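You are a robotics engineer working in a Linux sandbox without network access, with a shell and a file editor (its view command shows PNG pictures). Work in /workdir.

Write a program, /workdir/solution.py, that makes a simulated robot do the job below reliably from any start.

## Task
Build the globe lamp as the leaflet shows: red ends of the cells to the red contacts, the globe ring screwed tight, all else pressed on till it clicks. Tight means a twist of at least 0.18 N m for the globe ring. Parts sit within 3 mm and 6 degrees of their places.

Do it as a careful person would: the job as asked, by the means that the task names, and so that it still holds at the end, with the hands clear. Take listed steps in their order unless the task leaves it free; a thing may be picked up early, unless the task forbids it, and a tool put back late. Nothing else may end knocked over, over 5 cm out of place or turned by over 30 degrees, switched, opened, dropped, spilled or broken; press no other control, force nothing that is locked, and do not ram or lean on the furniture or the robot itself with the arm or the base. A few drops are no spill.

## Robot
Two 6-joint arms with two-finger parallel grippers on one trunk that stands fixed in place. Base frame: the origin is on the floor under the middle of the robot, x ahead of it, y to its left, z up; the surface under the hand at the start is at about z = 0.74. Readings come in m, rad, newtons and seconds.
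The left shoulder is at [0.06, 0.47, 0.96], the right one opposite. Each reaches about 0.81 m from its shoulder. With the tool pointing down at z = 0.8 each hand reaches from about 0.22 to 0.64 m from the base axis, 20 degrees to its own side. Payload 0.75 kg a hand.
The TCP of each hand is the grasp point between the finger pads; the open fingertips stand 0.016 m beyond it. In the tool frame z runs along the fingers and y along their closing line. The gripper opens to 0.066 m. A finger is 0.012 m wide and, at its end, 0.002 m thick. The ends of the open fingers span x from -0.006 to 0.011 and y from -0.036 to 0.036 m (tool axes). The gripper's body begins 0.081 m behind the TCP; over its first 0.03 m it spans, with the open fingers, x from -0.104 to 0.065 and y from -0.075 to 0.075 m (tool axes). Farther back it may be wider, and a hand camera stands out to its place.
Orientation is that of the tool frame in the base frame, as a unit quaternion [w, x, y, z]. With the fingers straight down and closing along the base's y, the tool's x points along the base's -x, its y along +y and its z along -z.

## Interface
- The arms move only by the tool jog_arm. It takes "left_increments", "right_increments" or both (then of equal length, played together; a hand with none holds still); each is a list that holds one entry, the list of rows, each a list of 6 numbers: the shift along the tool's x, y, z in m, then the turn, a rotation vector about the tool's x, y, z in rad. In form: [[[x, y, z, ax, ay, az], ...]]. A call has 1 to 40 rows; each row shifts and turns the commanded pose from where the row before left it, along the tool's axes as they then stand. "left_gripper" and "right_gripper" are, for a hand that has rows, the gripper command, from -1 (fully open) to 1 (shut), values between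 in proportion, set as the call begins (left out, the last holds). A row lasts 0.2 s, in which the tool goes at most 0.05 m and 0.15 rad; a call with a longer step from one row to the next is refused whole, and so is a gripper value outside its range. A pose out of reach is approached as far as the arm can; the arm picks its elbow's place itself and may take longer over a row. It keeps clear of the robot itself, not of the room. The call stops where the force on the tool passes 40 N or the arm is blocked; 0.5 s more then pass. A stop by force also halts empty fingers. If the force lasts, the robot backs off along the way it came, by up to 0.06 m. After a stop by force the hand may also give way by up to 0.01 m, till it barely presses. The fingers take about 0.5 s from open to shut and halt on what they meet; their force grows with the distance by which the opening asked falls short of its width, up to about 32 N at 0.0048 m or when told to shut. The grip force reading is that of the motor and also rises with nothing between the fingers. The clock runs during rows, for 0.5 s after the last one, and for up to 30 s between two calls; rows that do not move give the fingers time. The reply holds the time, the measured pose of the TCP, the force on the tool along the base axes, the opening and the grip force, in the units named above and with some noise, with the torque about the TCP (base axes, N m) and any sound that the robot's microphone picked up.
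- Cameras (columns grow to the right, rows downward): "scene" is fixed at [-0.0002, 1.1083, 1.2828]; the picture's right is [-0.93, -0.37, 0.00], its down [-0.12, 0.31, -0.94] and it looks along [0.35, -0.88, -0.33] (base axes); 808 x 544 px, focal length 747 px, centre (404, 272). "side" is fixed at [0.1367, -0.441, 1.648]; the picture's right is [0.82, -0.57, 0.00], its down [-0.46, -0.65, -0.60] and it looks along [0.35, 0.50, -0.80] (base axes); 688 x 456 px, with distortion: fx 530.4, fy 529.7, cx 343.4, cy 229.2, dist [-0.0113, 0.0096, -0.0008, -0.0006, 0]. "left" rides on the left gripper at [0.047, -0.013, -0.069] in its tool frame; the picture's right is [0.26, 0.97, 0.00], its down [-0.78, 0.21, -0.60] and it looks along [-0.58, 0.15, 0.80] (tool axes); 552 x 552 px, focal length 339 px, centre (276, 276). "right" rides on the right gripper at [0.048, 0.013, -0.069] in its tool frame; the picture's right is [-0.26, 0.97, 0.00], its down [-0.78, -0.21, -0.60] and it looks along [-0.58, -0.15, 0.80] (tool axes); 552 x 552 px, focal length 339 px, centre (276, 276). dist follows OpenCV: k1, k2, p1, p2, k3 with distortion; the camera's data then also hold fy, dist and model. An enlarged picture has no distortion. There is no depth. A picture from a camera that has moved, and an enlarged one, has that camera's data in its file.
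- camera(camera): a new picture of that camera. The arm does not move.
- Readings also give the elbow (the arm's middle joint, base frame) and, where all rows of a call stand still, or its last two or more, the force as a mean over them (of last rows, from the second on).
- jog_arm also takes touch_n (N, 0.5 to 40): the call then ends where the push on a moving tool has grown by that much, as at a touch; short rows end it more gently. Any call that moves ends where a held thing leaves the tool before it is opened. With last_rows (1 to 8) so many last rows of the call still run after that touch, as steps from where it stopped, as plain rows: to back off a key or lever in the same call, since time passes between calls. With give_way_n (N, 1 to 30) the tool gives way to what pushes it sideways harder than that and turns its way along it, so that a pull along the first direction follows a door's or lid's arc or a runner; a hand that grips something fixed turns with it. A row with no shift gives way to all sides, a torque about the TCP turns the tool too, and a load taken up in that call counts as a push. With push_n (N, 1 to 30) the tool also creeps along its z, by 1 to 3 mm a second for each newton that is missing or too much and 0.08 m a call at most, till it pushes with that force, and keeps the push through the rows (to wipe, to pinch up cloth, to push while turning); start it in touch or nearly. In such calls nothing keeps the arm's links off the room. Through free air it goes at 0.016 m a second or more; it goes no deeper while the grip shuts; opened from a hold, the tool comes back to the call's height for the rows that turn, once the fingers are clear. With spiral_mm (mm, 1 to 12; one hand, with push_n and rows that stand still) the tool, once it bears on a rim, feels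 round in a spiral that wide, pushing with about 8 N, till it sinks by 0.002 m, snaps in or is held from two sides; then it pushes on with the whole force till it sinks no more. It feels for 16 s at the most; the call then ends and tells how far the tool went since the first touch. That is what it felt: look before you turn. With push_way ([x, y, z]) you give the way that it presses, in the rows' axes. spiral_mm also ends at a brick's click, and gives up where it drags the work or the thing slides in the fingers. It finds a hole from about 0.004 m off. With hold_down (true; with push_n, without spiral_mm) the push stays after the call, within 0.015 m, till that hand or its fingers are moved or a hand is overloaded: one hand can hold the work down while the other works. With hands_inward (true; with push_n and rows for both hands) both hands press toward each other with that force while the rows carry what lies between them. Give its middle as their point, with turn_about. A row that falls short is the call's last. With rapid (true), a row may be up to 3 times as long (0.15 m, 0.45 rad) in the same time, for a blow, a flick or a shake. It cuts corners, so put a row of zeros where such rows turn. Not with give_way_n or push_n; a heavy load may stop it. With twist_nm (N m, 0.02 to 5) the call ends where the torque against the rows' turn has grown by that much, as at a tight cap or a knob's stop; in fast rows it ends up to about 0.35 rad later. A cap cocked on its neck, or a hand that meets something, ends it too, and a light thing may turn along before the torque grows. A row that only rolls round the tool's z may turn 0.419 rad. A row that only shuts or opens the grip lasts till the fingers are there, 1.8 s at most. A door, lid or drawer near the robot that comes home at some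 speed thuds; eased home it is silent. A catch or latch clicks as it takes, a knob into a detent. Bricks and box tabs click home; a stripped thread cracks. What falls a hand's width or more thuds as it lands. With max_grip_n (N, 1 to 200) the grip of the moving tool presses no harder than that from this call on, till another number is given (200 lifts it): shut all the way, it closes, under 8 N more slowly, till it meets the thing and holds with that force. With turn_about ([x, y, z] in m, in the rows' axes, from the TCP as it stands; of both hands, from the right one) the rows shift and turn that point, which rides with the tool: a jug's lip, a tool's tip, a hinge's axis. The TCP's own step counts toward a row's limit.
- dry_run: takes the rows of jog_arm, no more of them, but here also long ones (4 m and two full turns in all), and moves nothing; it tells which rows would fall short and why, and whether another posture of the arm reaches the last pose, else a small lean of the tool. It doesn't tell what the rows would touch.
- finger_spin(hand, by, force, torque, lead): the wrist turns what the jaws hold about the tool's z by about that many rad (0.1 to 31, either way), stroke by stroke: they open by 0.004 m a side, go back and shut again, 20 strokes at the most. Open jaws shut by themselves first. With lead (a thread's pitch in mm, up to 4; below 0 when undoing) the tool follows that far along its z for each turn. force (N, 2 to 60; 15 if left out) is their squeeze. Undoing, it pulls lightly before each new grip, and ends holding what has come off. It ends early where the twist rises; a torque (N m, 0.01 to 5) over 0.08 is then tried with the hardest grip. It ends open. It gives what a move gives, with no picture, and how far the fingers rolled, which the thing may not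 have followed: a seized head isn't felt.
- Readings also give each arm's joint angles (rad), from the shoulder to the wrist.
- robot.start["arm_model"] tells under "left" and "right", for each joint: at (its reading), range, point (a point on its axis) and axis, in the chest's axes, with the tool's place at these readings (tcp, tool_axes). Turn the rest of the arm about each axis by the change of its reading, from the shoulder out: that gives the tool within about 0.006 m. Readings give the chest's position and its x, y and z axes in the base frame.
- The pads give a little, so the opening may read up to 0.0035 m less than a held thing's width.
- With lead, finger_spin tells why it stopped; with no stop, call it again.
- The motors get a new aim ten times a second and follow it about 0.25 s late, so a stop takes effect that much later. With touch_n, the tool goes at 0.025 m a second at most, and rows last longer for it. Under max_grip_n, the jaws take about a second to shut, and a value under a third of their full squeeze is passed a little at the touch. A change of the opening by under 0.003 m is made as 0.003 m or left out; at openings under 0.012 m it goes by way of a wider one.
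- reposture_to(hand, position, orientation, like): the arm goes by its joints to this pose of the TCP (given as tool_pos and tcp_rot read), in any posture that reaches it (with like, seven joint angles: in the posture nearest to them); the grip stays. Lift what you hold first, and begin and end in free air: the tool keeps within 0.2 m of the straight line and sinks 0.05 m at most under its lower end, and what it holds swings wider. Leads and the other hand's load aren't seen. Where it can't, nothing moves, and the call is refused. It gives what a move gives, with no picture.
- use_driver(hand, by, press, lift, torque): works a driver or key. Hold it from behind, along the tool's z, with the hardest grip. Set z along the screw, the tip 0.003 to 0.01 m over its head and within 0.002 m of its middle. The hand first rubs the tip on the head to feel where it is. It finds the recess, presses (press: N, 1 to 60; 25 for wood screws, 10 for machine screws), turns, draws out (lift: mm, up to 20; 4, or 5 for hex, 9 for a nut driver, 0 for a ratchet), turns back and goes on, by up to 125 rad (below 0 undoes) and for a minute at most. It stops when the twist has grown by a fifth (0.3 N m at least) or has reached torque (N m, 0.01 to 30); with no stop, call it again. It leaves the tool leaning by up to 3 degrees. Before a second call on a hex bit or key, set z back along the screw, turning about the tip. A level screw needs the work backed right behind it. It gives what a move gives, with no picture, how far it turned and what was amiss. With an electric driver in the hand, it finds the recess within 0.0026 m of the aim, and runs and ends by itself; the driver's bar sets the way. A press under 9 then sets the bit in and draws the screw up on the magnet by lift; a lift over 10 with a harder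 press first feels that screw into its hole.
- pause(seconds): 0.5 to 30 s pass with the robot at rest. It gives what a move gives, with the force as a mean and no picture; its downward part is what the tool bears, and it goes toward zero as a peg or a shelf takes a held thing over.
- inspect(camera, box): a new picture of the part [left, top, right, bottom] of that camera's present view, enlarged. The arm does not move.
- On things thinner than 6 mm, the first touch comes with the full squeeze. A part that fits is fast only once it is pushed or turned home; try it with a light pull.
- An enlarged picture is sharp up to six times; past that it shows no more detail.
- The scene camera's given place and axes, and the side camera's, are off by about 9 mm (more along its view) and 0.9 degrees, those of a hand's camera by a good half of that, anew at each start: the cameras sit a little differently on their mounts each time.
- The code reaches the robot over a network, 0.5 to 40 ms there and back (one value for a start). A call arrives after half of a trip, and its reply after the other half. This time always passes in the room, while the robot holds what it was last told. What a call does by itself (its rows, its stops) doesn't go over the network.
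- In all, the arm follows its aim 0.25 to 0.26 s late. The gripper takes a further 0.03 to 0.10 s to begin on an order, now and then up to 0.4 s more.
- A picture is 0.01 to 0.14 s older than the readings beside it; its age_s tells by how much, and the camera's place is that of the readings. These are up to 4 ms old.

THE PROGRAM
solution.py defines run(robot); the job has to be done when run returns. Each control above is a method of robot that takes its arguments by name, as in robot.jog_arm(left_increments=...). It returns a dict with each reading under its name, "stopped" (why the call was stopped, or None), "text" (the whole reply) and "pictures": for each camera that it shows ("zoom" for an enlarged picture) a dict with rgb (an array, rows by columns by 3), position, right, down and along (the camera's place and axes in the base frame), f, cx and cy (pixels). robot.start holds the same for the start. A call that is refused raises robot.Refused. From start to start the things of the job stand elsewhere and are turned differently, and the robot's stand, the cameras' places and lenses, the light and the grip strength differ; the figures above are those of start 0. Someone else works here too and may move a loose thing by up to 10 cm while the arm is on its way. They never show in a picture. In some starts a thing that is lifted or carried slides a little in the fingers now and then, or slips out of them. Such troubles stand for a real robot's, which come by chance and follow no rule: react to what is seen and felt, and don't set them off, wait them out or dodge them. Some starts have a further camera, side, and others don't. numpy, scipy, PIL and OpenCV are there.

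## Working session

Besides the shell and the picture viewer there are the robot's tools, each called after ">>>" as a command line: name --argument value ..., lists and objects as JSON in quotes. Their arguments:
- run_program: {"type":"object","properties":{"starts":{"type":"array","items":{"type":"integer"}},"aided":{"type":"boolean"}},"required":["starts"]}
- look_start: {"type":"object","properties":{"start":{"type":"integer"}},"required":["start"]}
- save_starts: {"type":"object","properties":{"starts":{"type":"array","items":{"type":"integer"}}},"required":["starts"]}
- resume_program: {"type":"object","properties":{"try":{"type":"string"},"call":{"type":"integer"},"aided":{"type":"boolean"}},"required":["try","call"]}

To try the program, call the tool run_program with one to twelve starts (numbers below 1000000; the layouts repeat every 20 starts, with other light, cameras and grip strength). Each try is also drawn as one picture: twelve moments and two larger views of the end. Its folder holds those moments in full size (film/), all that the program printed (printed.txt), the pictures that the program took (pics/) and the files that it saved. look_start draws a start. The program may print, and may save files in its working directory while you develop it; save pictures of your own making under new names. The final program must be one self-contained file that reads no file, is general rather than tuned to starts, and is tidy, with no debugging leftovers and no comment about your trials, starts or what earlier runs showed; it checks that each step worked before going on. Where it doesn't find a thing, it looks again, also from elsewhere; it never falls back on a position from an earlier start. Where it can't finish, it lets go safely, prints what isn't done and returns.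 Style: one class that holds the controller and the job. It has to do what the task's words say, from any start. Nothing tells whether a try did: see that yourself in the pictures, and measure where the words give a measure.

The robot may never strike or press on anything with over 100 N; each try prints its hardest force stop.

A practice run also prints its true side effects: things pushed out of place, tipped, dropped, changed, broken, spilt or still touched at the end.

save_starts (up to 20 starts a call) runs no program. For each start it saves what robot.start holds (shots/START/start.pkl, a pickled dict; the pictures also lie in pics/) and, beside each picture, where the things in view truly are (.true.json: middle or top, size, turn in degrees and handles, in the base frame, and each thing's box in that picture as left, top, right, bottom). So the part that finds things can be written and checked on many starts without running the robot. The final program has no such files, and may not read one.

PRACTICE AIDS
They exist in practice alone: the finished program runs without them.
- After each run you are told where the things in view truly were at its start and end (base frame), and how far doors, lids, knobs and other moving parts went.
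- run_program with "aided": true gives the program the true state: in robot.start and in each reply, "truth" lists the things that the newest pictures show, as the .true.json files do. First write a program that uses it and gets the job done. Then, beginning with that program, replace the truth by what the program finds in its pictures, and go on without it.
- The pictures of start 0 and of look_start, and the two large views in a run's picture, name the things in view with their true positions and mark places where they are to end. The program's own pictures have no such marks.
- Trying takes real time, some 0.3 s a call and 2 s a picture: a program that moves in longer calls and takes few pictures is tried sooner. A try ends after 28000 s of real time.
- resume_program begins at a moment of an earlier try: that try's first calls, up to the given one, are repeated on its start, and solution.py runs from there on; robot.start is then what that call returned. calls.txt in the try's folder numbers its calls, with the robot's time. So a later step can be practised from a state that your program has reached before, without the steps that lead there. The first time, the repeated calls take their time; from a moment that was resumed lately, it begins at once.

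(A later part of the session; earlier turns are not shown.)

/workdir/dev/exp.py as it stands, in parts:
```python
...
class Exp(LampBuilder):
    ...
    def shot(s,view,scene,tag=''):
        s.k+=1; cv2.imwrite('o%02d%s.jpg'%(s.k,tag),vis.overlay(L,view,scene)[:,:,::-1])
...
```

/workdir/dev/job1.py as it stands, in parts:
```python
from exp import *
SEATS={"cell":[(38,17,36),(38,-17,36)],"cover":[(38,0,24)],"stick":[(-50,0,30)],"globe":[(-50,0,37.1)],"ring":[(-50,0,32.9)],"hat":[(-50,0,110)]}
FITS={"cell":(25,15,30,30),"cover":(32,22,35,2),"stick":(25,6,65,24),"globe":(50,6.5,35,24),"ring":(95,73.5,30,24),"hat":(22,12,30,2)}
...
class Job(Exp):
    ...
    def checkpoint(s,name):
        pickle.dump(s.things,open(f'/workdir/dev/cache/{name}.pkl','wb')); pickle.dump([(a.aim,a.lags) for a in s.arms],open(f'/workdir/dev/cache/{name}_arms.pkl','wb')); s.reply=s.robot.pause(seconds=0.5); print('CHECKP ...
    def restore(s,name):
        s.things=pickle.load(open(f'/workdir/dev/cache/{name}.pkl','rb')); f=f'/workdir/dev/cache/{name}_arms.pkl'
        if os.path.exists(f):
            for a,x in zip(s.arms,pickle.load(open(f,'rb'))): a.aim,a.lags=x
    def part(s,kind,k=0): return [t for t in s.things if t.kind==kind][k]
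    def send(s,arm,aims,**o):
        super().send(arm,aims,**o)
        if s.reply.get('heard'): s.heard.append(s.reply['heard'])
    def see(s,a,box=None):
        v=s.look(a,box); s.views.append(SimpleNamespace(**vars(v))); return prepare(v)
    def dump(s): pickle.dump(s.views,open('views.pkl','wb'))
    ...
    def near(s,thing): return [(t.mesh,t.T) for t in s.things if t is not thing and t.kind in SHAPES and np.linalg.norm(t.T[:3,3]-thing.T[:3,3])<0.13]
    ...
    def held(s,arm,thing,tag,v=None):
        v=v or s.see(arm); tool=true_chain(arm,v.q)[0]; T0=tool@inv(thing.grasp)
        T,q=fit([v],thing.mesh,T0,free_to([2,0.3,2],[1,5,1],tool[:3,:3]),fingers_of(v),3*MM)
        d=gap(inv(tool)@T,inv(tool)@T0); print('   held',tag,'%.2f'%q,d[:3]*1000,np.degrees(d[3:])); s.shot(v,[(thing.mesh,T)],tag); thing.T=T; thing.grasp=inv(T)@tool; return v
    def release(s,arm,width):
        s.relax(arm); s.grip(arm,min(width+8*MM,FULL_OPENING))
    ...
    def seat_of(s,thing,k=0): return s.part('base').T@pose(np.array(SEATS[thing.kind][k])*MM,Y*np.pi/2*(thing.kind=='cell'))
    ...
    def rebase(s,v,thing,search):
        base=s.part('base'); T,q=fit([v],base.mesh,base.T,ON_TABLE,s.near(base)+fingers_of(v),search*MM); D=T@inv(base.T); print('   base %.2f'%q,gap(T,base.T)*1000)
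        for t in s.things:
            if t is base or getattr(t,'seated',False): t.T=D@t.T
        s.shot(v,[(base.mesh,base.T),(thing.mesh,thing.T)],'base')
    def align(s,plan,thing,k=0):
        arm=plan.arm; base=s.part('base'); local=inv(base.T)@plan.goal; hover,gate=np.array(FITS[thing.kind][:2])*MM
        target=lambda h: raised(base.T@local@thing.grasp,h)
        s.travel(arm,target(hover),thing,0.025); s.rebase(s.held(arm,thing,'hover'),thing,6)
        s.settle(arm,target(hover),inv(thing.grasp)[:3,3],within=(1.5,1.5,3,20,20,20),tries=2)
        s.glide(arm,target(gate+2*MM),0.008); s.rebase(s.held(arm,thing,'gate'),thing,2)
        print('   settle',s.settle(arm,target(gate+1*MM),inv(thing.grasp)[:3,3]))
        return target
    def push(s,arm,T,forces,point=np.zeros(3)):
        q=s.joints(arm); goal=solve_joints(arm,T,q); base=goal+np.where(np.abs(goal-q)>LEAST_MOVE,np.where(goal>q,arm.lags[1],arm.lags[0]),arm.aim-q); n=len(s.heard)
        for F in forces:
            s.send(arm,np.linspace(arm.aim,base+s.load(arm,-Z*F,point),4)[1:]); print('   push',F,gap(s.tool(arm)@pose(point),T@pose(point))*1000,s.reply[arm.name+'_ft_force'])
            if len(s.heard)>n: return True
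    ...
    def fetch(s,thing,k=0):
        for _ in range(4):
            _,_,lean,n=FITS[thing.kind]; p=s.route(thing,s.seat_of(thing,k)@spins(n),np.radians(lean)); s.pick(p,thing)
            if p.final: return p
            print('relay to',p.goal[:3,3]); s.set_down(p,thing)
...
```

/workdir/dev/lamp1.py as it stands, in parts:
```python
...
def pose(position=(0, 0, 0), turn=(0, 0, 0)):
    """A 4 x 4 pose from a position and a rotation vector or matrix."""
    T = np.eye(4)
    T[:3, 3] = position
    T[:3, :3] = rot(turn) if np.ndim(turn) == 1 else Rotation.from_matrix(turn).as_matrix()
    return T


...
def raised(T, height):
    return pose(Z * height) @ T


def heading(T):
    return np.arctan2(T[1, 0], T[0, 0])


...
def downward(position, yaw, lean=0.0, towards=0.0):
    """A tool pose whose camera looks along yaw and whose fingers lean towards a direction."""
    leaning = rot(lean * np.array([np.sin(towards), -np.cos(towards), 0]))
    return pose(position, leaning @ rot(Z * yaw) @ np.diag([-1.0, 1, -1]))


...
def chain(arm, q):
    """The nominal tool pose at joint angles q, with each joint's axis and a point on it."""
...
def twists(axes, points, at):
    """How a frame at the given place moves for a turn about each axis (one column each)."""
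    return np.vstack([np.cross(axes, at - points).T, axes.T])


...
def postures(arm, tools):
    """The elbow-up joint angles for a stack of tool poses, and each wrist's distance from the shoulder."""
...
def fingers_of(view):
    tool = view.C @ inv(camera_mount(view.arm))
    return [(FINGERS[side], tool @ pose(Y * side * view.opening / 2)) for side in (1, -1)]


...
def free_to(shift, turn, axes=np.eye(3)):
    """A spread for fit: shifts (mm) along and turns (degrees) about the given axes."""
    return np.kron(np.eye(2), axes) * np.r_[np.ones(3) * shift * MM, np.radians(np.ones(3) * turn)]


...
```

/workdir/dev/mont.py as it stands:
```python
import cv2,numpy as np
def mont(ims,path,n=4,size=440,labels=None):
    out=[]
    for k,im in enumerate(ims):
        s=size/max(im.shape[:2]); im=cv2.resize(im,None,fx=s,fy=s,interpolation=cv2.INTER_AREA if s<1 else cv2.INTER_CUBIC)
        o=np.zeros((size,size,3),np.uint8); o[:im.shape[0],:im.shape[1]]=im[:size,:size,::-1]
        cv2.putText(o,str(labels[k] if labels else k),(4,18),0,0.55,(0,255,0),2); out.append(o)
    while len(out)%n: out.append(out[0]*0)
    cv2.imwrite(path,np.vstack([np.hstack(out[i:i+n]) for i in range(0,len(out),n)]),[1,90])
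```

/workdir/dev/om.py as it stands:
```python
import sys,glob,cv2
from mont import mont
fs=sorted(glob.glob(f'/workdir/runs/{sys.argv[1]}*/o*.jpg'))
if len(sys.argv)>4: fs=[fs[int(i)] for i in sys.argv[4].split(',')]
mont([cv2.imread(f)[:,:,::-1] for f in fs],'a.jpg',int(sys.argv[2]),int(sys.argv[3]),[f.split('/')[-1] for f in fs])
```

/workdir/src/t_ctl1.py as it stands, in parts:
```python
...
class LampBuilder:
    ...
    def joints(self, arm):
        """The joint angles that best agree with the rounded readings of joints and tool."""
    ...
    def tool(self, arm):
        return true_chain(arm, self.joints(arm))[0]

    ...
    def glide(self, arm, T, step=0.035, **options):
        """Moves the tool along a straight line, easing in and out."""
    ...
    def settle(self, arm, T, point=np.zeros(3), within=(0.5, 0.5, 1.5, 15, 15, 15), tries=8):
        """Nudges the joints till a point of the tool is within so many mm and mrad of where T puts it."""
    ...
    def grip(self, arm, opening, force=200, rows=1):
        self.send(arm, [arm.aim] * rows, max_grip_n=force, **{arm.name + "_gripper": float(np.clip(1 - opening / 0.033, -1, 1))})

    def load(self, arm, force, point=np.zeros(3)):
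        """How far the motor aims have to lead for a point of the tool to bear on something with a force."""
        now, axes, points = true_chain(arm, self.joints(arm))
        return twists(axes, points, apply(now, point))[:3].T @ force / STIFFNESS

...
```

```bash
cd /workdir && cat >> dev/job1.py <<'E'
def torques(b,a):
    T,ax,pt=chain(a,b.joints(a)); return twists(ax,pt,T[:3,3]).T@np.r_[b.reply[a.name+'_ft_force'],b.reply[a.name+'_ft_torque']]
E
cat > solution.py <<'E'
import sys; sys.path.insert(0,'/workdir/dev')
from job1 import *
def run(robot):
  b=Job(robot,7); b.restore('s7ring')
  try:
    l,r=b.arms; base=b.part('base'); t=b.part('ring'); t.T=raised(b.seat_of(t),0.0033); a=l
    b.grip(a,0.066)
    b.rebase(b.see(a),t,3)
    def rep(tag): print(tag,'z %.1f'%(b.tool(a)[2,3]*1000-740),'lag',(a.aim-b.joints(a))*1000,'tau',np.array2string(-torques(b,a),precision=2),b.reply['left_ft_force'])
    def spot(q7):
        T=downward(t.T[:3,3]+Z*0.0195,0); q,_=postures(a,T); return T@pose(turn=Z*(q[5]-q7)*a.side)
    for k in range(2):
        b.glide(a,raised(spot(2.7),0.08),0.035); rep('free +')
        b.send(a,np.linspace(a.aim,a.aim-np.eye(6)[5]*5.4,55)[1:]); rep('free -')
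    b.glide(a,raised(spot(2.7),0.08),0.035); rep('free +')
    T=spot(2.7); b.glide(a,T,0.01); rep('down'); print(b.joints(a),b.settle(a,T,PAD*(0,0,1))); rep('settled')
    b.grip(a,0,200,3); rep('shut'); a0=a.aim.copy()
    for F in (-4,-8,-12,-16,-20,-16,-12,-8,-4,0,4,8,12,16,20,24,28,32):
        b.send(a,np.linspace(a.aim,a0+b.load(a,-Z*F),3)[1:]); rep('load %d'%F)
  finally: b.dump()
E
```

```text
(no output)
```

>>> resume_program --try "016_start7" --call 151

```text
start 7: the program ran to its end; ended at 301 s after 32 calls; force stops 0; side effects: lamp ring is still touched; picture: runs/019_start7/film.png
truly, at the start (base frame, m): lamp base middle [0.505, 0.023, 0.761], turned -95.0 degrees; lamp globe middle [0.332, 0.336, 0.78], turned 120.0 degrees; lamp cell middle [0.385, -0.163, 0.757], turned -105.0 degrees; lamp cell middle [0.428, -0.174, 0.757], turned -105.0 degrees; cell cover middle [0.525, -0.156, 0.759], turned -62.0 degrees; light stick middle [0.38, 0.039, 0.753], turned -8.0 degrees; globe ring middle [0.626, 0.106, 0.749], turned -16.0 degrees; lamp hat middle [0.326, 0.21, 0.756], turned 19.0 degrees; cell rest middle [0.405, -0.168, 0.746], turned -105.0 degrees; wooden ring middle [0.477, 0.191, 0.745], turned -95.0 degrees
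truly, at the end (base frame, m): lamp base middle [0.478, 0.303, 0.761], turned -15.0 degrees; lamp globe middle [0.428, 0.317, 0.817], turned 143.0 degrees; lamp cell middle [0.385, -0.163, 0.757], turned -105.0 degrees; lamp cell middle [0.428, -0.174, 0.757], turned -105.0 degrees; cell cover middle [0.525, -0.156, 0.759], turned -62.0 degrees; light stick middle [0.43, 0.316, 0.791], turned -96.0 degrees; globe ring middle [0.427, 0.318, 0.79], turned 32.0 degrees; lamp hat middle [0.326, 0.21, 0.756], turned 19.0 degrees; wooden ring middle [0.477, 0.191, 0.745], turned -95.0 degrees; cell rest middle [0.405, -0.168, 0.746], turned -105.0 degrees
5 -0.01  1.68  0.05] [7.1, -3.7, -4.1]
down z 53.8 lag [-7.7 32.1  8.1 -2.7 -5.8 -3.3] tau [ 0.32  2.24  1.65  0.07  0.06 -0.03] [2.0, -0.1, 5.6]
[ 0.4  0.5  1.9 -0.   0.8  2.7] (1, array([ 0.1,  0.2,  0.5,  5.4, -3. , -4.3]))
settled z 54.5 lag [ -5.   -2.4   5.  -11.5   4.    1.3] tau [-0.18 -0.9   3.32  0.04  2.57  0.01] [10.4, -4.8, -7.7]
shut z 54.4 lag [-5.2 -2.7  5.2 -8.7  0.2  1.3] tau [ 0.01  1.43  4.28 -0.04  2.28  0.02] [10.0, -4.1, -1.2]
load -4 z 54.5 lag [-5.2 -8.4  1.6 -9.2 -0.6  1.4] tau [0.33 0.34 3.78 0.28 2.35 0.09] [10.6, -3.3, -4.1]
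load -8 z 58.1 lag [ -4.   -5.4  -2.2 -13.5  -2.6   6.3] tau [ 0.08 -2.4   0.23 -0.01  0.94 -0.01] [4.5, -1.7, -7.9]
load -12 z 61.1 lag [-4.3 -4.  -5.9 -8.4 -5.   4.4] tau [ 0.06 -3.23 -1.45 -0.08 -0.01 -0.03] [1.3, -0.5, -7.9]
load -16 z 64.1 lag [-5.4 -3.2 -8.7 -7.3 -3.3  1.7] tau [-0.22 -3.15 -1.05 -0.    0.17  0.07] [2.3, -1.4, -8.0]
load -20 z 66.3 lag [-5.4 -5.8 -9.5 -7.3 -5.3  1.7] tau [ 0.07 -3.78 -3.07  0.   -0.71  0.01] [-2.6, 1.3, -8.0]
load -16 z 66.4 lag [ -3.4   0.2  -5.8 -12.5  -3.1   6.8] tau [-0.14 -2.59 -1.38 -0.12  0.09 -0.03] [-0.1, -0.4, -6.7]
load -12 z 66.4 lag [ -3.4   6.3  -1.8 -12.2  -2.8   6.8] tau [-0.48 -1.21 -0.05 -0.24  0.41 -0.03] [1.3, -1.9, -3.8]
load -8 z 66.4 lag [-5.5 12.2  2.3 -8.6 -1.2  2.6] tau [-0.26 -0.71  0.44 -0.01  0.65  0.05] [2.0, -1.4, -3.1]
load -4 z 66.4 lag [ -5.6  18.4   6.3 -11.1  -1.5   2.8] tau [-0.18  0.76  3.   -0.1   1.51 -0.03] [7.5, -3.7, -0.9]
load 0 z 65.2 lag [ -5.1  24.1   5.5 -10.    0.3   4.3] tau [-0.42  1.59  2.77 -0.06  1.18  0.02] [5.1, -3.2, 1.7]
load 4 z 64.7 lag [ -5.3  30.6   6.8 -11.9  -0.8   4.5] tau [-0.01  1.95  2.28 -0.01  0.83 -0.03] [3.3, -1.5, 3.2]
load 8 z 63.9 lag [-4.9 35.8  8.2 -9.1 -0.3  1.7] tau [ 0.11  1.94  1.38 -0.05  0.34 -0.05] [0.7, -0.1, 4.1]
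load 12 z 62.0 lag [ -4.9  39.4   8.2 -12.1   2.9   4.5] tau [-0.57  3.02  3.45 -0.11  1.08  0.01] [4.7, -3.5, 5.5]
load 16 z 60.3 lag [-6.9 41.8 10.2 -6.   3.5 -2.5] tau [ 0.15  4.67  4.86 -0.11  1.42 -0.06] [6.8, -2.6, 8.9]
load 20 z 60.1 lag [-7.  47.6 13.4 -5.   4.8 -2.5] tau [-0.17  6.41  7.31  0.02  2.32  0.02] [11.0, -5.0, 11.5]
load 24 z 60.0 lag [ -4.8  53.3  17.2 -10.3   5.2   2.3] tau [ 0.2   7.38  6.42  0.15  1.81 -0.06] [6.5, -2.3, 14.7]
load 28 z 59.9 lag [ -5.   59.1  21.  -11.6   5.4   2.6] tau [ 0.03  7.37  5.36 -0.02  1.22 -0.11] [3.1, -1.5, 15.8]
load 32 z 59.8 lag [-5.9 65.4 23.7 -8.9  7.8  2.5] tau [-0.06  9.49  8.24  0.15  2.1  -0.05] [8.4, -3.8, 19.5]
```

```bash
cd /workdir && head -c 2500 runs/019*/printed.txt
```

```text
   base 0.97 [-0.4 -0.8  0.1 -0.1 -0.4  9.3]
free + z 135.1 lag [  2.   35.5   4.2 -16.9  -2.2  17. ] tau [-0.27  2.    2.05  0.05  0.27  0.07] [2.5, -1.6, 5.2]
free - z 133.3 lag [  0.6  31.2   3.8 -10.6  -2.8  -2.2] tau [ 0.31  0.9   0.63  0.04  0.27 -0.05] [0.1, 0.7, 1.5]
free + z 135.0 lag [ -2.5  30.6  -3.  -10.5  -4.   10.1] tau [-0.02  0.16 -1.24 -0.04 -1.11  0.03] [-3.8, 1.6, 2.0]
free - z 134.8 lag [ -0.6  30.1  -3.  -10.5  -2.8   2. ] tau [-0.04 -0.37 -4.24 -0.05 -2.55 -0.  ] [-12.5, 5.1, 1.6]
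free + z 136.6 lag [-3.   1.5  3.4 -5.4 -2.8  5.4] tau [-0.32 -0.89  1.85 -0.01  1.68  0.05] [7.1, -3.7, -4.1]
down z 53.8 lag [-7.7 32.1  8.1 -2.7 -5.8 -3.3] tau [ 0.32  2.24  1.65  0.07  0.06 -0.03] [2.0, -0.1, 5.6]
[ 0.4  0.5  1.9 -0.   0.8  2.7] (1, array([ 0.1,  0.2,  0.5,  5.4, -3. , -4.3]))
settled z 54.5 lag [ -5.   -2.4   5.  -11.5   4.    1.3] tau [-0.18 -0.9   3.32  0.04  2.57  0.01] [10.4, -4.8, -7.7]
shut z 54.4 lag [-5.2 -2.7  5.2 -8.7  0.2  1.3] tau [ 0.01  1.43  4.28 -0.04  2.28  0.02] [10.0, -4.1, -1.2]
load -4 z 54.5 lag [-5.2 -8.4  1.6 -9.2 -0.6  1.4] tau [0.33 0.34 3.78 0.28 2.35 0.09] [10.6, -3.3, -4.1]
load -8 z 58.1 lag [ -4.   -5.4  -2.2 -13.5  -2.6   6.3] tau [ 0.08 -2.4   0.23 -0.01  0.94 -0.01] [4.5, -1.7, -7.9]
load -12 z 61.1 lag [-4.3 -4.  -5.9 -8.4 -5.   4.4] tau [ 0.06 -3.23 -1.45 -0.08 -0.01 -0.03] [1.3, -0.5, -7.9]
load -16 z 64.1 lag [-5.4 -3.2 -8.7 -7.3 -3.3  1.7] tau [-0.22 -3.15 -1.05 -0.    0.17  0.07] [2.3, -1.4, -8.0]
load -20 z 66.3 lag [-5.4 -5.8 -9.5 -7.3 -5.3  1.7] tau [ 0.07 -3.78 -3.07  0.   -0.71  0.01] [-2.6, 1.3, -8.0]
load -16 z 66.4 lag [ -3.4   0.2  -5.8 -12.5  -3.1   6.8] tau [-0.14 -2.59 -1.38 -0.12  0.09 -0.03] [-0.1, -0.4, -6.7]
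load -12 z 66.4 lag [ -3.4   6.3  -1.8 -12.2  -2.8   6.8] tau [-0.48 -1.21 -0.05 -0.24  0.41 -0.03] [1.3, -1.9, -3.8]
load -8 z 66.4 lag [-5.5 12.2  2.3 -8.6 -1.2  2.6] tau [-0.26 -0.71  0.44 -0.01  0.65  0.05] [2.0, -1.4, -3.1]
load -4 z 66.4 lag [ -5.6  18.4   6.3 -11.1  -1.5   2.8] tau [-0.18  0.76  3.   -0.1   1.51 -0.03] [7.5, -3.7, -0.9]
load 0 z 65.2 lag [ -5.1  24.1   5.5 -10.    0.3   4.3] tau [-0.42  1.59  2.77 -0.06  1.18  0.02] [5.1, -3.2, 1.7]
load 4 z 64.7 lag [ -5.3  30.6   6.8 -11.9  -0.8   4.5] tau [-0.01  1.95  2.28 -0.01  0.83 -0.03] [3.3, -1.5, 3.2]
load 8 z 63.9 lag [-4.9 35.8  8.2 -9.1 -0.3  1.7] tau [ 0.11  1.94  1.38 -0.05  0.34 -0.05] [0.7, -0.1, 4.1]
load 12 z 62.0 lag [ -4.9  39.4   8.2 -12.1   2.9   4.5] tau [-0.57  3.02  3.45 -0.11  1.08  0.01] [4.
```

```bash
cd /workdir && cat > solution.py <<'E'
import sys; sys.path.insert(0,'/workdir/dev')
from job1 import *
def run(robot):
  b=Job(robot,7); b.restore('s7ring')
  try:
    l,r=b.arms; base=b.part('base'); t=b.part('ring'); t.T=raised(b.seat_of(t),0.0033); a=l
    b.grip(a,0.066)
    b.rebase(b.see(a),t,3)
    def rep(tag): print(tag,'q7 %.2f z %.1f'%(b.joints(a)[5],b.tool(a)[2,3]*1000-740),'lag7 %.1f'%((a.aim-b.joints(a))[5]*1000),'tau %.2f'%-torques(b,a)[5],'Fz',b.reply['left_ft_force'][2])
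    def look():
        v=b.see(a); b.rebase(v,t,5)
        T1,q=fit([v],t.mesh,t.T,free_to([0.5,0.5,3],[1,1,1]),b.near(t)+fingers_of(v),2*MM); print('ring %.2f'%q,(inv(base.T)@T1)[:3,2:].T*1000,'base yaw %.1f'%np.degrees(heading(base.T))); t.T=T1
    def spot(q7):
        T=downward(t.T[:3,3]+Z*0.0205,0); q,_=postures(a,T); return T@pose(turn=Z*(q[5]-q7)*a.side)
    def bear(F):
        for _ in range(6):
            miss=F-b.reply['left_ft_force'][2]
            if abs(miss)<2: break
            b.send(a,np.linspace(a.aim,a.aim+b.load(a,-Z*miss*1.2),3)[1:])
    b.glide(a,raised(spot(2.7),0.08),0.035)
    for k in range(5):
        T=spot(2.7); b.glide(a,T,0.035); b.settle(a,T,PAD*(0,0,1),within=(0.6,0.6,1,15,15,15))
        b.grip(a,0,200,3); bear(18); rep('loaded')
        if k==2: b.checkpoint('s7snug')
        step=1.8 if k<2 else 0.3
        for i in range(round(5.4/step)):
            b.send(a,np.linspace(a.aim,a.aim-np.eye(6)[5]*step,round(step/0.1)+1)[1:]); rep('  ')
            if b.heard or abs(torques(b,a)[5])>0.25: break
        look()
        if b.heard or abs(torques(b,a)[5])>0.25: break
        bear(2); b.grip(a,0.066)
    for i in range(14):
        b.send(a,np.linspace(a.aim,a.aim-np.eye(6)[5]*0.04,2)[1:]); rep('  ')
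        if i%4==3: look()
  finally: b.dump()
E
```

```text
(no output)
```

>>> resume_program --try "016_start7" --call 151

```text
start 7: the program ran to its end; ended at 386 s after 105 calls; force stops 0; side effects: lamp ring is still touched; lamp globe is still touched; picture: runs/020_start7/film.png
truly, at the start (base frame, m): lamp base middle [0.505, 0.023, 0.761], turned -95.0 degrees; lamp globe middle [0.332, 0.336, 0.78], turned 120.0 degrees; lamp cell middle [0.385, -0.163, 0.757], turned -105.0 degrees; lamp cell middle [0.428, -0.174, 0.757], turned -105.0 degrees; cell cover middle [0.525, -0.156, 0.759], turned -62.0 degrees; light stick middle [0.38, 0.039, 0.753], turned -8.0 degrees; globe ring middle [0.626, 0.106, 0.749], turned -16.0 degrees; lamp hat middle [0.326, 0.21, 0.756], turned 19.0 degrees; cell rest middle [0.405, -0.168, 0.746], turned -105.0 degrees; wooden ring middle [0.477, 0.191, 0.745], turned -95.0 degrees
truly, at the end (base frame, m): lamp base middle [0.461, 0.31, 0.761], turned -14.0 degrees; lamp globe middle [0.413, 0.322, 0.817], turned 139.0 degrees; lamp cell middle [0.385, -0.163, 0.757], turned -105.0 degrees; lamp cell middle [0.428, -0.174, 0.757], turned -105.0 degrees; cell cover middle [0.525, -0.156, 0.759], turned -62.0 degrees; light stick middle [0.413, 0.323, 0.791], turned -96.0 degrees; globe ring middle [0.413, 0.323, 0.779], turned 23.0 degrees; lamp hat middle [0.326, 0.21, 0.756], turned 19.0 degrees; wooden ring middle [0.477, 0.191, 0.745], turned -95.0 degrees; cell rest middle [0.405, -0.168, 0.746], turned -105.0 degrees
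q7 2.12 z 53.1 lag7 -1.9 tau -0.11 Fz 14.8
   q7 1.82 z 52.9 lag7 -4.9 tau -0.09 Fz 15.0
   q7 1.52 z 52.8 lag7 -1.6 tau -0.09 Fz 15.2
   q7 1.22 z 52.7 lag7 -4.6 tau -0.06 Fz 14.4
   q7 0.92 z 52.6 lag7 -2.7 tau -0.09 Fz 13.8
   q7 0.62 z 52.4 lag7 -2.7 tau -0.06 Fz 12.9
   q7 0.32 z 52.3 lag7 -3.5 tau -0.11 Fz 12.1
   q7 0.03 z 52.1 lag7 -10.7 tau -0.13 Fz 13.3
   q7 -0.28 z 52.1 lag7 -6.6 tau -0.19 Fz 13.7
   q7 -0.57 z 51.8 lag7 -10.7 tau -0.18 Fz 12.9
   q7 -0.88 z 51.7 lag7 -3.4 tau -0.09 Fz 14.2
   q7 -1.18 z 51.5 lag7 -4.8 tau -0.09 Fz 17.6
   q7 -1.48 z 51.3 lag7 -0.9 tau -0.05 Fz 13.8
   q7 -1.78 z 51.2 lag7 -6.2 tau -0.07 Fz 13.0
   q7 -2.08 z 51.1 lag7 -2.9 tau -0.06 Fz 12.1
   q7 -2.38 z 51.1 lag7 -0.8 tau -0.03 Fz 14.0
   q7 -2.68 z 50.7 lag7 -0.4 tau -0.04 Fz 13.1
   base 0.85 [-5.1  1.  -0.   0.2 -0.2 -2.3]
ring 0.75 [[  9.2   6.5 999.9]
 [-50.    0.1  31.8]] base yaw -9.8
loaded q7 2.71 z 51.0 lag7 2.1 tau -0.10 Fz 19.5
   q7 2.42 z 51.0 lag7 -4.8 tau -0.05 Fz 16.9
   q7 2.12 z 50.7 lag7 -5.9 tau -0.13 Fz 20.8
   q7 1.81 z 50.4 lag7 1.2 tau -0.12 Fz 18.7
   q7 1.52 z 50.1 lag7 -4.0 tau -0.17 Fz 19.8
   q7 1.22 z 49.9 lag7 -6.9 tau -0.12 Fz 18.4
   q7 0.92 z 49.4 lag7 -3.9 tau -0.11 Fz 19.1
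   q7 0.61 z 49.1 lag7 -2.8 tau -0.20 Fz 22.2
   q7 0.32 z 48.9 lag7 -6.7 tau -0.18 Fz 19.9
   q7 0.04 z 48.8 lag7 -26.7 tau -0.47 Fz 17.4
   base 0.86 [-0.7  2.9  0.4  0.2  0.8 23.9]
ring 0.94 [[-13.3  -8.  999.9]
 [-51.1   0.2  30.7]] base yaw -8.5
   q7 -0.00 z 48.6 lag7 -25.8 tau -0.45 Fz 17.2
   q7 -0.05 z 47.8 lag7 -23.5 tau -0.42 Fz 16.9
   q7 -0.09 z 46.7 lag7 -17.8 tau -0.35 Fz 15.1
   q7 -0.12 z 46.1 lag7 -26.8 tau -0.44 Fz 15.3
   base 0.80 [ -2.1  -3.1   0.3   0.1   0.4 -45.4]
ring 0.89 [[-14.2 -13.5 999.8]
 [-51.4   0.3  30.7]] base yaw -11.1
   q7 -0.15 z 45.7 lag7 -34.5 tau -0.58 Fz 15.9
   q7 -0.19 z 45.1 lag7 -39.1 tau -0.58 Fz 17.6
   q7 -0.23 z 44.6 lag7 -38.8 tau -0.53 Fz 15.4
   q7 -0.27 z 44.3 lag7 -43.7 tau -0.65 Fz 15.0
   base 0.61 [ -3.1  -4.   -0.1   0.   -0.2 -66.6]
ring 0.89 [[-14.4 -10.7 999.8]
 [-50.8   0.7  30.7]] base yaw -14.9
   q7 -0.32 z 44.0 lag7 -29.7 tau -0.49 Fz 16.8
   q7 -0.35 z 43.9 lag7 -35.1 tau -0.59 Fz 20.5
   q7 -0.39 z 44.1 lag7 -35.8 tau -0.65 Fz 20.5
   q7 -0.43 z 44.1 lag7 -42.9 tau -0.73 Fz 23.3
   base 1.00 [-0.   1.  -0.3 -0.1 -0.8 15.1]
ring 0.93 [[-16.7  -8.  999.8]
 [-50.1   0.4  31.2]] base yaw -14.0
   q7 -0.46 z 44.1 lag7 -52.6 tau -0.87 Fz 24.3
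   q7 -0.49 z 44.0 lag7 -54.5 tau -0.93 Fz 24.1
```

```bash
cd /workdir && head -c -1800 runs/020*/printed.txt
```

```text
   base 0.97 [-0.4 -0.8  0.1 -0.1 -0.4  9.3]
loaded q7 2.70 z 55.8 lag7 14.9 tau -0.06 Fz 17.4
   q7 0.91 z 55.0 lag7 3.6 tau -0.10 Fz 15.1
   q7 -0.89 z 54.2 lag7 6.8 tau -0.06 Fz 16.5
   q7 -2.69 z 53.4 lag7 4.8 tau -0.05 Fz 14.5
   base 0.84 [-2.6  6.5  0.  -0.2  0.2 76.2]
ring 0.81 [[  3.   13.9 999.9]
 [-49.9   0.   35.6]] base yaw -10.1
loaded q7 2.71 z 54.8 lag7 2.1 tau -0.06 Fz 18.1
   q7 0.91 z 54.2 lag7 -1.8 tau -0.05 Fz 14.3
   q7 -0.89 z 53.1 lag7 -0.6 tau -0.18 Fz 16.0
   q7 -2.70 z 52.4 lag7 2.6 tau -0.06 Fz 13.9
   base 0.86 [-0.7  0.7 -0.1  0.1  0.3  6.1]
ring 0.85 [[  6.5  18.2 999.8]
 [-50.1   0.1  33.7]] base yaw -9.7
loaded q7 2.71 z 53.7 lag7 0.9 tau -0.03 Fz 16.6
CHECKPOINT s7snug call 43
   q7 2.42 z 53.2 lag7 -0.8 tau -0.13 Fz 14.6
   q7 2.12 z 53.1 lag7 -1.9 tau -0.11 Fz 14.8
   q7 1.82 z 52.9 lag7 -4.9 tau -0.09 Fz 15.0
   q7 1.52 z 52.8 lag7 -1.6 tau -0.09 Fz 15.2
   q7 1.22 z 52.7 lag7 -4.6 tau -0.06 Fz 14.4
   q7 0.92 z 52.6 lag7 -2.7 tau -0.09 Fz 13.8
   q7 0.62 z 52.4 lag7 -2.7 tau -0.06 Fz 12.9
   q7 0.32 z 52.3 lag7 -3.5 tau -0.11 Fz 12.1
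   q7 0.03 z 52.1 lag7 -10.7 tau -0.13 Fz 13.3
   q7 -0.28 z 52.1 lag7 -6.6 tau -0.19 Fz 13.7
   q7 -0.57 z 51.8 lag7 -10.7 tau -0.18 Fz 12.9
   q7 -0.88 z 51.7 lag7 -3.4 tau -0.09 Fz 14.2
   q7 -1.18 z 51.5 lag7 -4.8 tau -0.09 Fz 17.6
   q7 -1.48 z 51.3 lag7 -0.9 tau -0.05 Fz 13.8
   q7 -1.78 z 51.2 lag7 -6.2 tau -0.07 Fz 13.0
   q7 -2.08 z 51.1 lag7 -2.9 tau -0.06 Fz 12.1
   q
```

```bash
cd /workdir && sed -i 's/"ring":\[(-50,0,32.9)\]/"ring":[(-50,0,30.7)]/' dev/job1.py && cat > solution.py <<'E'
import sys; sys.path.insert(0,'/workdir/dev')
from job1 import *
def run(robot):
  b=Job(robot,7); b.restore('s7snug')
  try:
    l,r=b.arms; base=b.part('base'); t=b.part('ring'); a=l
    def rep(tag): print(tag,'q7 %.2f z %.1f'%(b.joints(a)[5],b.tool(a)[2,3]*1000-740),'lag7 %.1f'%((a.aim-b.joints(a))[5]*1000),'tau %.2f'%-torques(b,a)[5],'Fz',b.reply['left_ft_force'][2])
    def look():
        v=b.see(a); b.rebase(v,t,5)
        T1,q=fit([v],t.mesh,t.T,free_to([0.5,0.5,3],[1,1,1]),b.near(t)+fingers_of(v),2*MM); print('ring %.2f'%q,(inv(base.T)@T1)[:3,2:].T*1000,'base yaw %.1f'%np.degrees(heading(base.T))); t.T=T1
    def spot(q7):
        T=downward(t.T[:3,3]+Z*0.0205,0); q,_=postures(a,T); return T@pose(turn=Z*(q[5]-q7)*a.side)
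    def bear(F):
        for _ in range(6):
            miss=F-b.reply['left_ft_force'][2]
            if abs(miss)<2: break
            b.send(a,np.linspace(a.aim,a.aim+b.load(a,-Z*miss*1.2),3)[1:])
    for k in range(3):
        if k: T=spot(2.7); b.glide(a,T,0.035); b.settle(a,T,PAD*(0,0,1),within=(0.6,0.6,1,15,15,15)); b.grip(a,0,200,3); bear(17)
        b.send(a,np.linspace(a.aim,a.aim-np.eye(6)[5]*5.4,41)[1:],twist_nm=0.22); rep('stroke'); st=b.reply['stopped']; look()
        if st: break
        bear(2); b.grip(a,0.066)
    bear(17); rep('loaded')
    for i in range(6):
        b.send(a,np.linspace(a.aim,a.aim-np.eye(6)[5]*0.015,2)[1:]); rep('  ')
        if abs(torques(b,a)[5])>0.38: break
    look(); bear(2); b.grip(a,0.066); b.glide(a,raised(b.tool(a),0.10),0.015); look()
    b.checkpoint('s7tight')
    for kind in ('hat','cover'):
        t=b.part(kind); p=b.fetch(t); target=b.align(p,t); a=p.arm
        for h in np.arange(FITS[kind][1]*MM-0.002,0.0039,-0.004): b.glide(a,target(h),0.003,free=False); print('   ',h,gap(b.tool(a),target(h))*1000,b.reply[a.name+'_ft_force'])
        b.checkpoint('s7over'+kind)
        b.push(a,target(0),(0,5,10,15,20,25,30),inv(t.grasp)[:3,3])
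        b.held(a,t,'pushed'); print((inv(base.T)@t.T)[:3,2:].T*1000)
        b.release(a,p.width); b.glide(a,raised(b.tool(a),0.06),0.015); t.seated=True; b.shot(b.see(a),[(t.mesh,t.T)])
        b.checkpoint('s7'+kind)
  finally: b.dump()
E
```

```text
(no output)
```

>>> resume_program --try "020_start7" --call 194

```text
start 7: the program ran to its end; ended at 501 s after 126 calls; force stops 0; side effects: none; picture: runs/021_start7/film.png
truly, at the start (base frame, m): lamp base middle [0.505, 0.023, 0.761], turned -95.0 degrees; lamp globe middle [0.332, 0.336, 0.78], turned 120.0 degrees; lamp cell middle [0.385, -0.163, 0.757], turned -105.0 degrees; lamp cell middle [0.428, -0.174, 0.757], turned -105.0 degrees; cell cover middle [0.525, -0.156, 0.759], turned -62.0 degrees; light stick middle [0.38, 0.039, 0.753], turned -8.0 degrees; globe ring middle [0.626, 0.106, 0.749], turned -16.0 degrees; lamp hat middle [0.326, 0.21, 0.756], turned 19.0 degrees; cell rest middle [0.405, -0.168, 0.746], turned -105.0 degrees; wooden ring middle [0.477, 0.191, 0.745], turned -95.0 degrees
truly, at the end (base frame, m): lamp base middle [0.463, 0.309, 0.761], turned -15.0 degrees; lamp globe middle [0.415, 0.322, 0.817], turned 138.0 degrees; lamp cell middle [0.385, -0.163, 0.757], turned -105.0 degrees; lamp cell middle [0.428, -0.174, 0.757], turned -105.0 degrees; cell cover middle [0.5, 0.3, 0.784], turned 166.0 degrees; light stick middle [0.415, 0.323, 0.791], turned -96.0 degrees; globe ring middle [0.415, 0.323, 0.779], turned 24.0 degrees; lamp hat middle [0.415, 0.322, 0.865], turned -16.0 degrees; wooden ring middle [0.477, 0.191, 0.745], turned -95.0 degrees; lamp leaflet middle [0.806, -0.006, 0.873], turned -98.0 degrees; cell rest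 middle [0.405, -0.168, 0.746], turned -105.0 degrees
] [1.8, -1.0, 8.6]
   [59 jog_arm] {'heard': 'snap'}
   push 5 [ 0.5 -0.5 -1.  -1.2 -3.  -1.2] [8.5, -3.6, 13.2]
   held pushed 0.78 [ 0.1 -0.  -0. ] [ 0.2  1.2 -0.2]
[[ 16.3  -5.8 999.9]
 [-49.7  -0.5 108.9]]
CHECKPOINT s7hat call 65
plan right cost 2.02 lean at goal 8
route time 0.7408027648925781
cover 0.98 [ 528.1 -154.8  739.3] lean 8
cover 0.78 [ 528.  -154.7  739.2] lean 8
(1, array([-0.5,  0.2,  0.7, -4.2, -3.1,  1.6]))
shut tool [ 529.9 -154.1   43.3] lag [-1.1 -6.2  4.4  3.9  0.2  0.8] F [-11.6, -8.0, 4.0] open 42.8 28.5
   held on table 0.83 [ 0.5 -0.2 -0.4] [ 0.1 -0.   0.8]
lifted tool [ 527.4 -154.3   63.6] lag [ -1.2 -56.7  -4.3  -3.4  -2.2   4.7] F [-2.9, -1.5, -9.3] open 42.8 28.6
   held lifted 1.00 [-0.1 -0.   0. ] [ 0.  -0.2 -0. ]
relay to [0.3 0.  0.7]
   held over spot 0.95 [-0.  0. -0.] [-0.1 -0.1 -0. ]
down tool [309.5   2.9  43.9] lag [ 2.  -2.6 -8.2 -1.4 -7.8 -1.5] F [-6.3, -10.8, 4.2] open 42.8 29.0
set down 0.70 [-0.8 -0.3 -0.6  0.3  0.4 13.8]
plan left cost 0.44 lean at goal 8
cover 0.69 [309.4  -0.9 739.4] lean 8
cover 0.81 [309.5  -0.6 739.6] lean 8
(1, array([-0.9, -0. ,  0.3,  0.9,  0.1,  2.2]))
shut tool [304.5  -0.9  42.9] lag [ 14.5 -20.2  46.6  18.8 -22.  -19.2] F [2.0, -6.5, 4.8] open 13.0 28.9
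   held on table 0.83 [ 0.1 -0.1 -0. ] [-0.1  0.6  0. ]
lifted tool [303.2  -1.8  69.8] lag [ 14.6 -64.1  32.7  11.3 -15.9 -18.2] F [-0.8, 2.1, -6.8] open 13.0 29.1
   held lifted 0.97 [ 0. -0.  0.] [ 0.  0. -0.]
   held hover 0.99 [0.1 0.  0.1] [-0.   0.1 -0. ]
   base 0.00 [ 0.  0.  0.  0. -0. -0.]
   held gate 0.98 [0. 0. 0.] [-0.  0.  0.]
   base 0.00 [ 0.  0.  0. -0. -0. -0.]
   settle (8, array([-0. , -0.1, -0.1,  2.9, -2.6, -1.4]))
    0.019999999999999997 [-2.2  0.3 -1.1  3.6  1.9 -5.6] [3.6, -1.8, 4.4]
    0.015999999999999997 [ 0.9  1.1  0.2  0.4 -2.6 -0. ] [-16.9, 6.1, 2.8]
    0.011999999999999997 [-1.4 -1.  -0.9  0.4 -2.9 -4.7] [5.6, -1.4, 5.1]
    0.007999999999999997 [-0.7  0.6  0.4  0.7  5.9  0.1] [-15.5, 6.5, 3.0]
    0.003999999999999997 [-1.5 -0.5 -0.4 -1.3  1.9 -3.8] [0.8, -0.2, 4.7]
CHECKPOINT s7overcover call 116
   push 0 [-0.5 -0.8  1.1 -0.7  1.4 -0.5] [-9.0, 2.5, 6.0]
   push 5 [-0.  -0.8  0.8 -0.9  1.   0.2] [-19.7, 6.6, 9.0]
   push 10 [ 0.4 -0.7  0.8 -0.3 -0.9 -0.5] [-13.1, 3.4, 14.5]
   [120 jog_arm] {'heard': 'snap'}
   push 15 [ 0.1 -0.8 -0.4 -0.  -0.4 -1.3] [-8.4, 1.2, 18.2]
   held pushed 0.99 [ 0.6  0.2 -0. ] [ 0.1  0.8 -0. ]
[[ 14.3   2.3 999.9]
 [ 37.6  -0.8  23.8]]
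CHECKPOINT s7cover call 126
```

```bash
cd /workdir && head -c -1800 runs/021*/printed.txt
```

```text
stroke q7 -2.68 z 50.9 lag7 -3.6 tau -0.07 Fz 10.8
   base 0.75 [ -5.5   0.5   0.   -0.1   0.1 -15.3]
ring 0.75 [[  8.8   7.2 999.9]
 [-50.1   0.1  31.9]] base yaw -10.6
   [13 jog_arm] {'stopped in row 22 (left hand)': 'the torque grew by the amount asked; the commanded pose is now the measured one'}
STOP stopped in row 22 (left hand): the torque grew by the amount asked; the commanded pose is now the measured one
stroke q7 -0.14 z 49.0 lag7 0.0 tau 0.34 Fz 0.8
   base 0.89 [ -1.9  -2.8   0.5   0.3   0.9 -51.4]
ring 0.93 [[-13.2  -2.9 999.9]
 [-51.    0.1  30.5]] base yaw -13.5
loaded q7 -0.13 z 48.7 lag7 -7.5 tau 0.19 Fz 15.9
   q7 -0.13 z 48.7 lag7 -22.5 tau -0.00 Fz 17.1
   q7 -0.13 z 48.7 lag7 -37.5 tau -0.21 Fz 17.4
   q7 -0.13 z 48.7 lag7 -52.5 tau -0.41 Fz 15.6
   base 0.89 [ 0.   0.3  0.  -0.1 -0.3  5.9]
ring 0.93 [[-13.   -3.9 999.9]
 [-51.    0.1  30.3]] base yaw -13.2
   base 0.98 [ -2.1  -0.1  -0.2  -0.   -0.  -16.7]
ring 0.93 [[-21.4  -2.  999.8]
 [-50.3  -0.   30.6]] base yaw -14.1
CHECKPOINT s7tight call 28
plan left cost 0.31 lean at goal 0
hat 0.91 [327.5 210.2 739.8] lean 0
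hat 0.86 [328.  209.9 739.9] lean 0
(3, array([-0.1, -0.6,  0.8, -4.7, -0.2,  5. ]))
shut tool [331.7 209.4  17.8] lag [  6.1 -31.2  17.1  14.7  -4.8 -32.4] F [6.1, -3.2, -2.3] open 52.6 28.5
   held on table 0.69 [ 0.2 -0.1 -0.2] [ 0.   0.5 -0.1]
lifted tool [330.9 208.8  47.3] lag [  5.3 -36.3  10.2  10.   -7.5 -34.2] F [-1.9, 1.6, -10.5] open 52.6 29.2
   held lifted 0.55 [-0.  0.  0.] [-0.  -0.1  0.2]
   held hover 0.74 [-0.   0.  -0.1] [ 0.3  0.2 -0.2]
   base 0.42 [ 0.1 -0.  -0.1  0.  -0.  -0.8]
   held gate 0.73 [-0. -0.  0.] [ 0. -0. -0.]
   base 0.44 [-0.3  0.3 -0.  -0.  -0.3  0.8]
   settle (7, array([-0.4, -0.4,  0.4,  5.2,  5.1, -1.1]))
    0.01 [-0.4 -0.2 -1.7  1.5  3.7 -4.1] [-10.4, 5.0, 1.7]
    0.006 [ 0.6  0.6 -0.9  2.1  5.3  0.1] [1.5, -2.6, 7.0]
CHECKPOINT s7overhat call 57
   push 0 [ 0.1 -0.3  0.3  1.   2.   2.4] [1.8, -1.0, 8.6]
   [59 jog_arm] {'heard': 'snap'}
   push 5 [ 0.5 -0.5 -1.  -1.2 -3.  -1.2] [8.5, -3.6, 13.2]
   held pushed 0.78 [ 0.1 -0.  -0. ] [ 0.2  1.2 -0.2]
[[ 16.3  -5.8 999.9]
 [-49.7  -0.5 108.9]]
CHECKPOINT s7hat call 65
plan right cost 2.02 lean at goal 8
route time 0.7408027648925781
cover 0.98 [ 528.1 -154.8  739.3] lean 8
cover 0.78 [ 528.  -154.7  739.2] lean 8
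(1, array([-0.5,  0.2,  0.7, -4.2, -3.1,  1.6]))
shut tool [ 529.9 -154.1   43.3] lag [-1.1 -6.2  4.4  3.9  0.2  0.8] F [-11.6, -8.0, 4.0] open 42.8 28.5
   held on table 0.83 [ 0.5 -0.2 -0.4] [ 0.1 -0.   0.8]
lifted tool [ 527.4 -154.3   63.6] lag [ -1.2 -56.7  -4.3  -3.4  -2.2   4.7] F [-2.9, -1.5, -9.3] open 42.8
```

```bash
cd /workdir/dev; ls ../runs/021*/o*.jpg | xargs -n1 -d'\n' basename | tr '\n' ' '; python3 om.py 021 4 400 5,9,11,12,13,14,16,17,21,23,27,30
```

```text
o01base.jpg o02base.jpg o03base.jpg o04base.jpg o05hat.jpg o06hat.jpg o07on table.jpg o08lifted.jpg o09hover.jpg o10base.jpg o11gate.jpg o12base.jpg o13pushed.jpg o14.jpg o15cover.jpg o16cover.jpg o17on table.jpg o18lifted.jpg o19over spot.jpg o20down.jpg o21cover.jpg o22cover.jpg o23on table.jpg o24lifted.jpg o25hover.jpg o26base.jpg o27gate.jpg o28base.jpg o29pushed.jpg o30.jpg Traceback (most recent call last):
  File "/workdir/dev/om.py", line 4, in <module>
    if len(sys.argv)>4: fs=[fs[int(i)] for i in sys.argv[4].split(',')]
                            ~~^^^^^^^^
IndexError: list index out of range
```

View /workdir/dev/a.jpg

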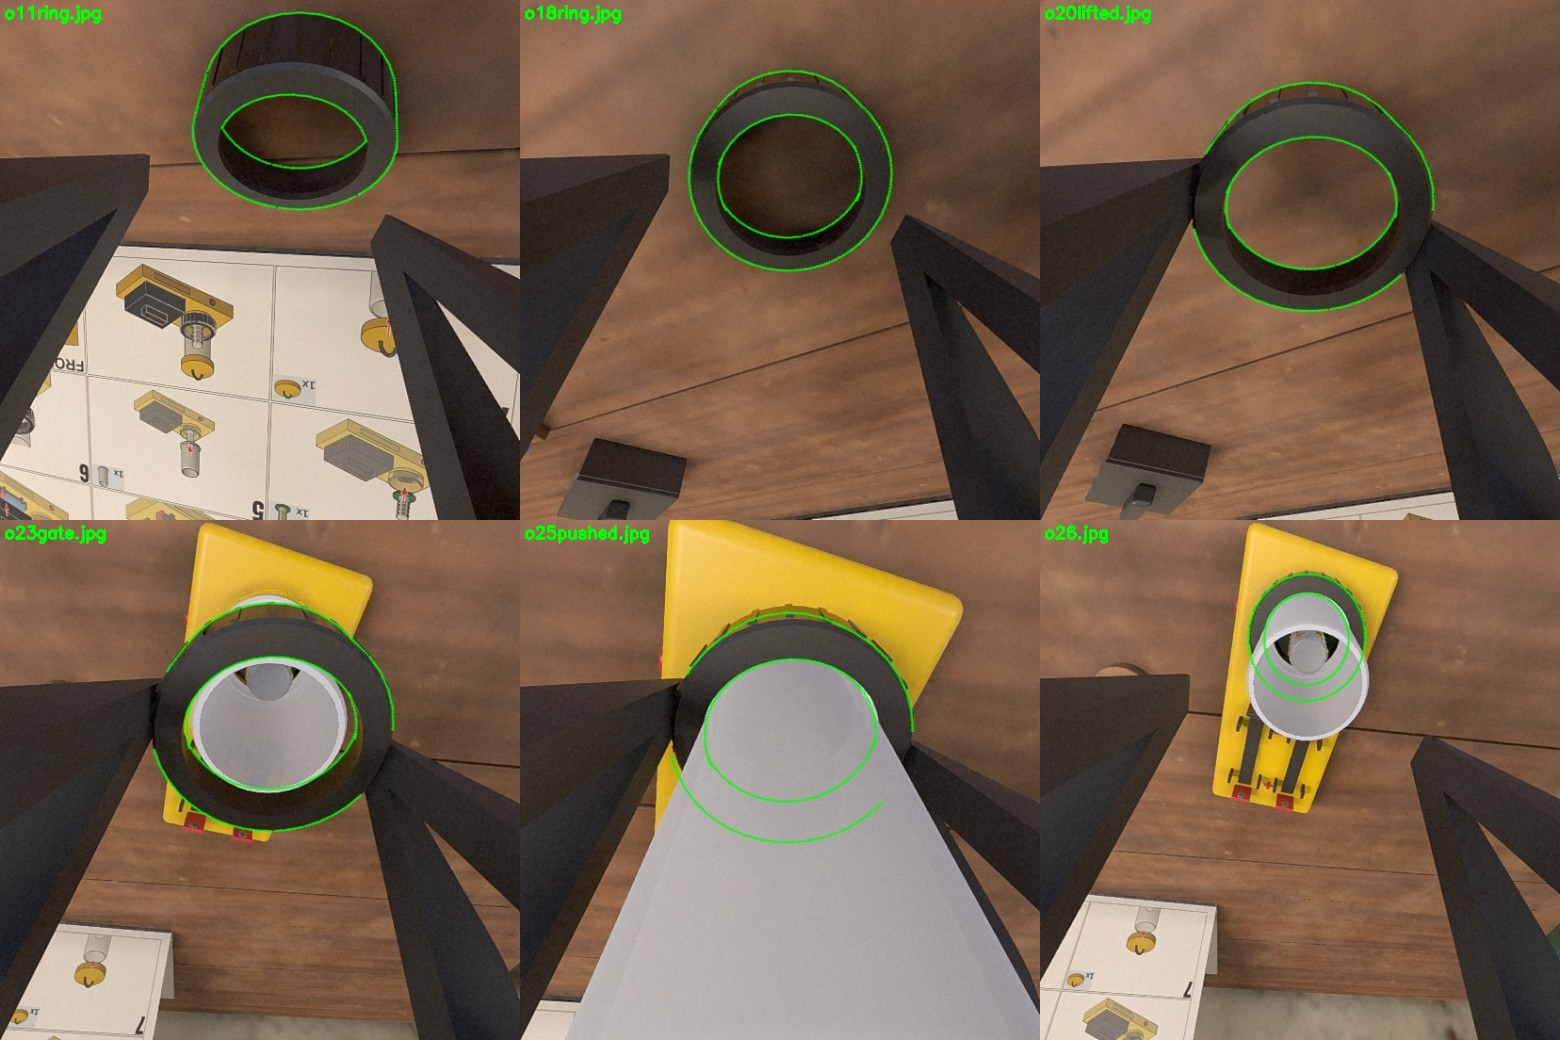

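```bash
cd /workdir/dev; python3 om.py 021 4 360 5,9,12,13,14,16,21,24,26,27,28,29
```

```text
(no output)
```

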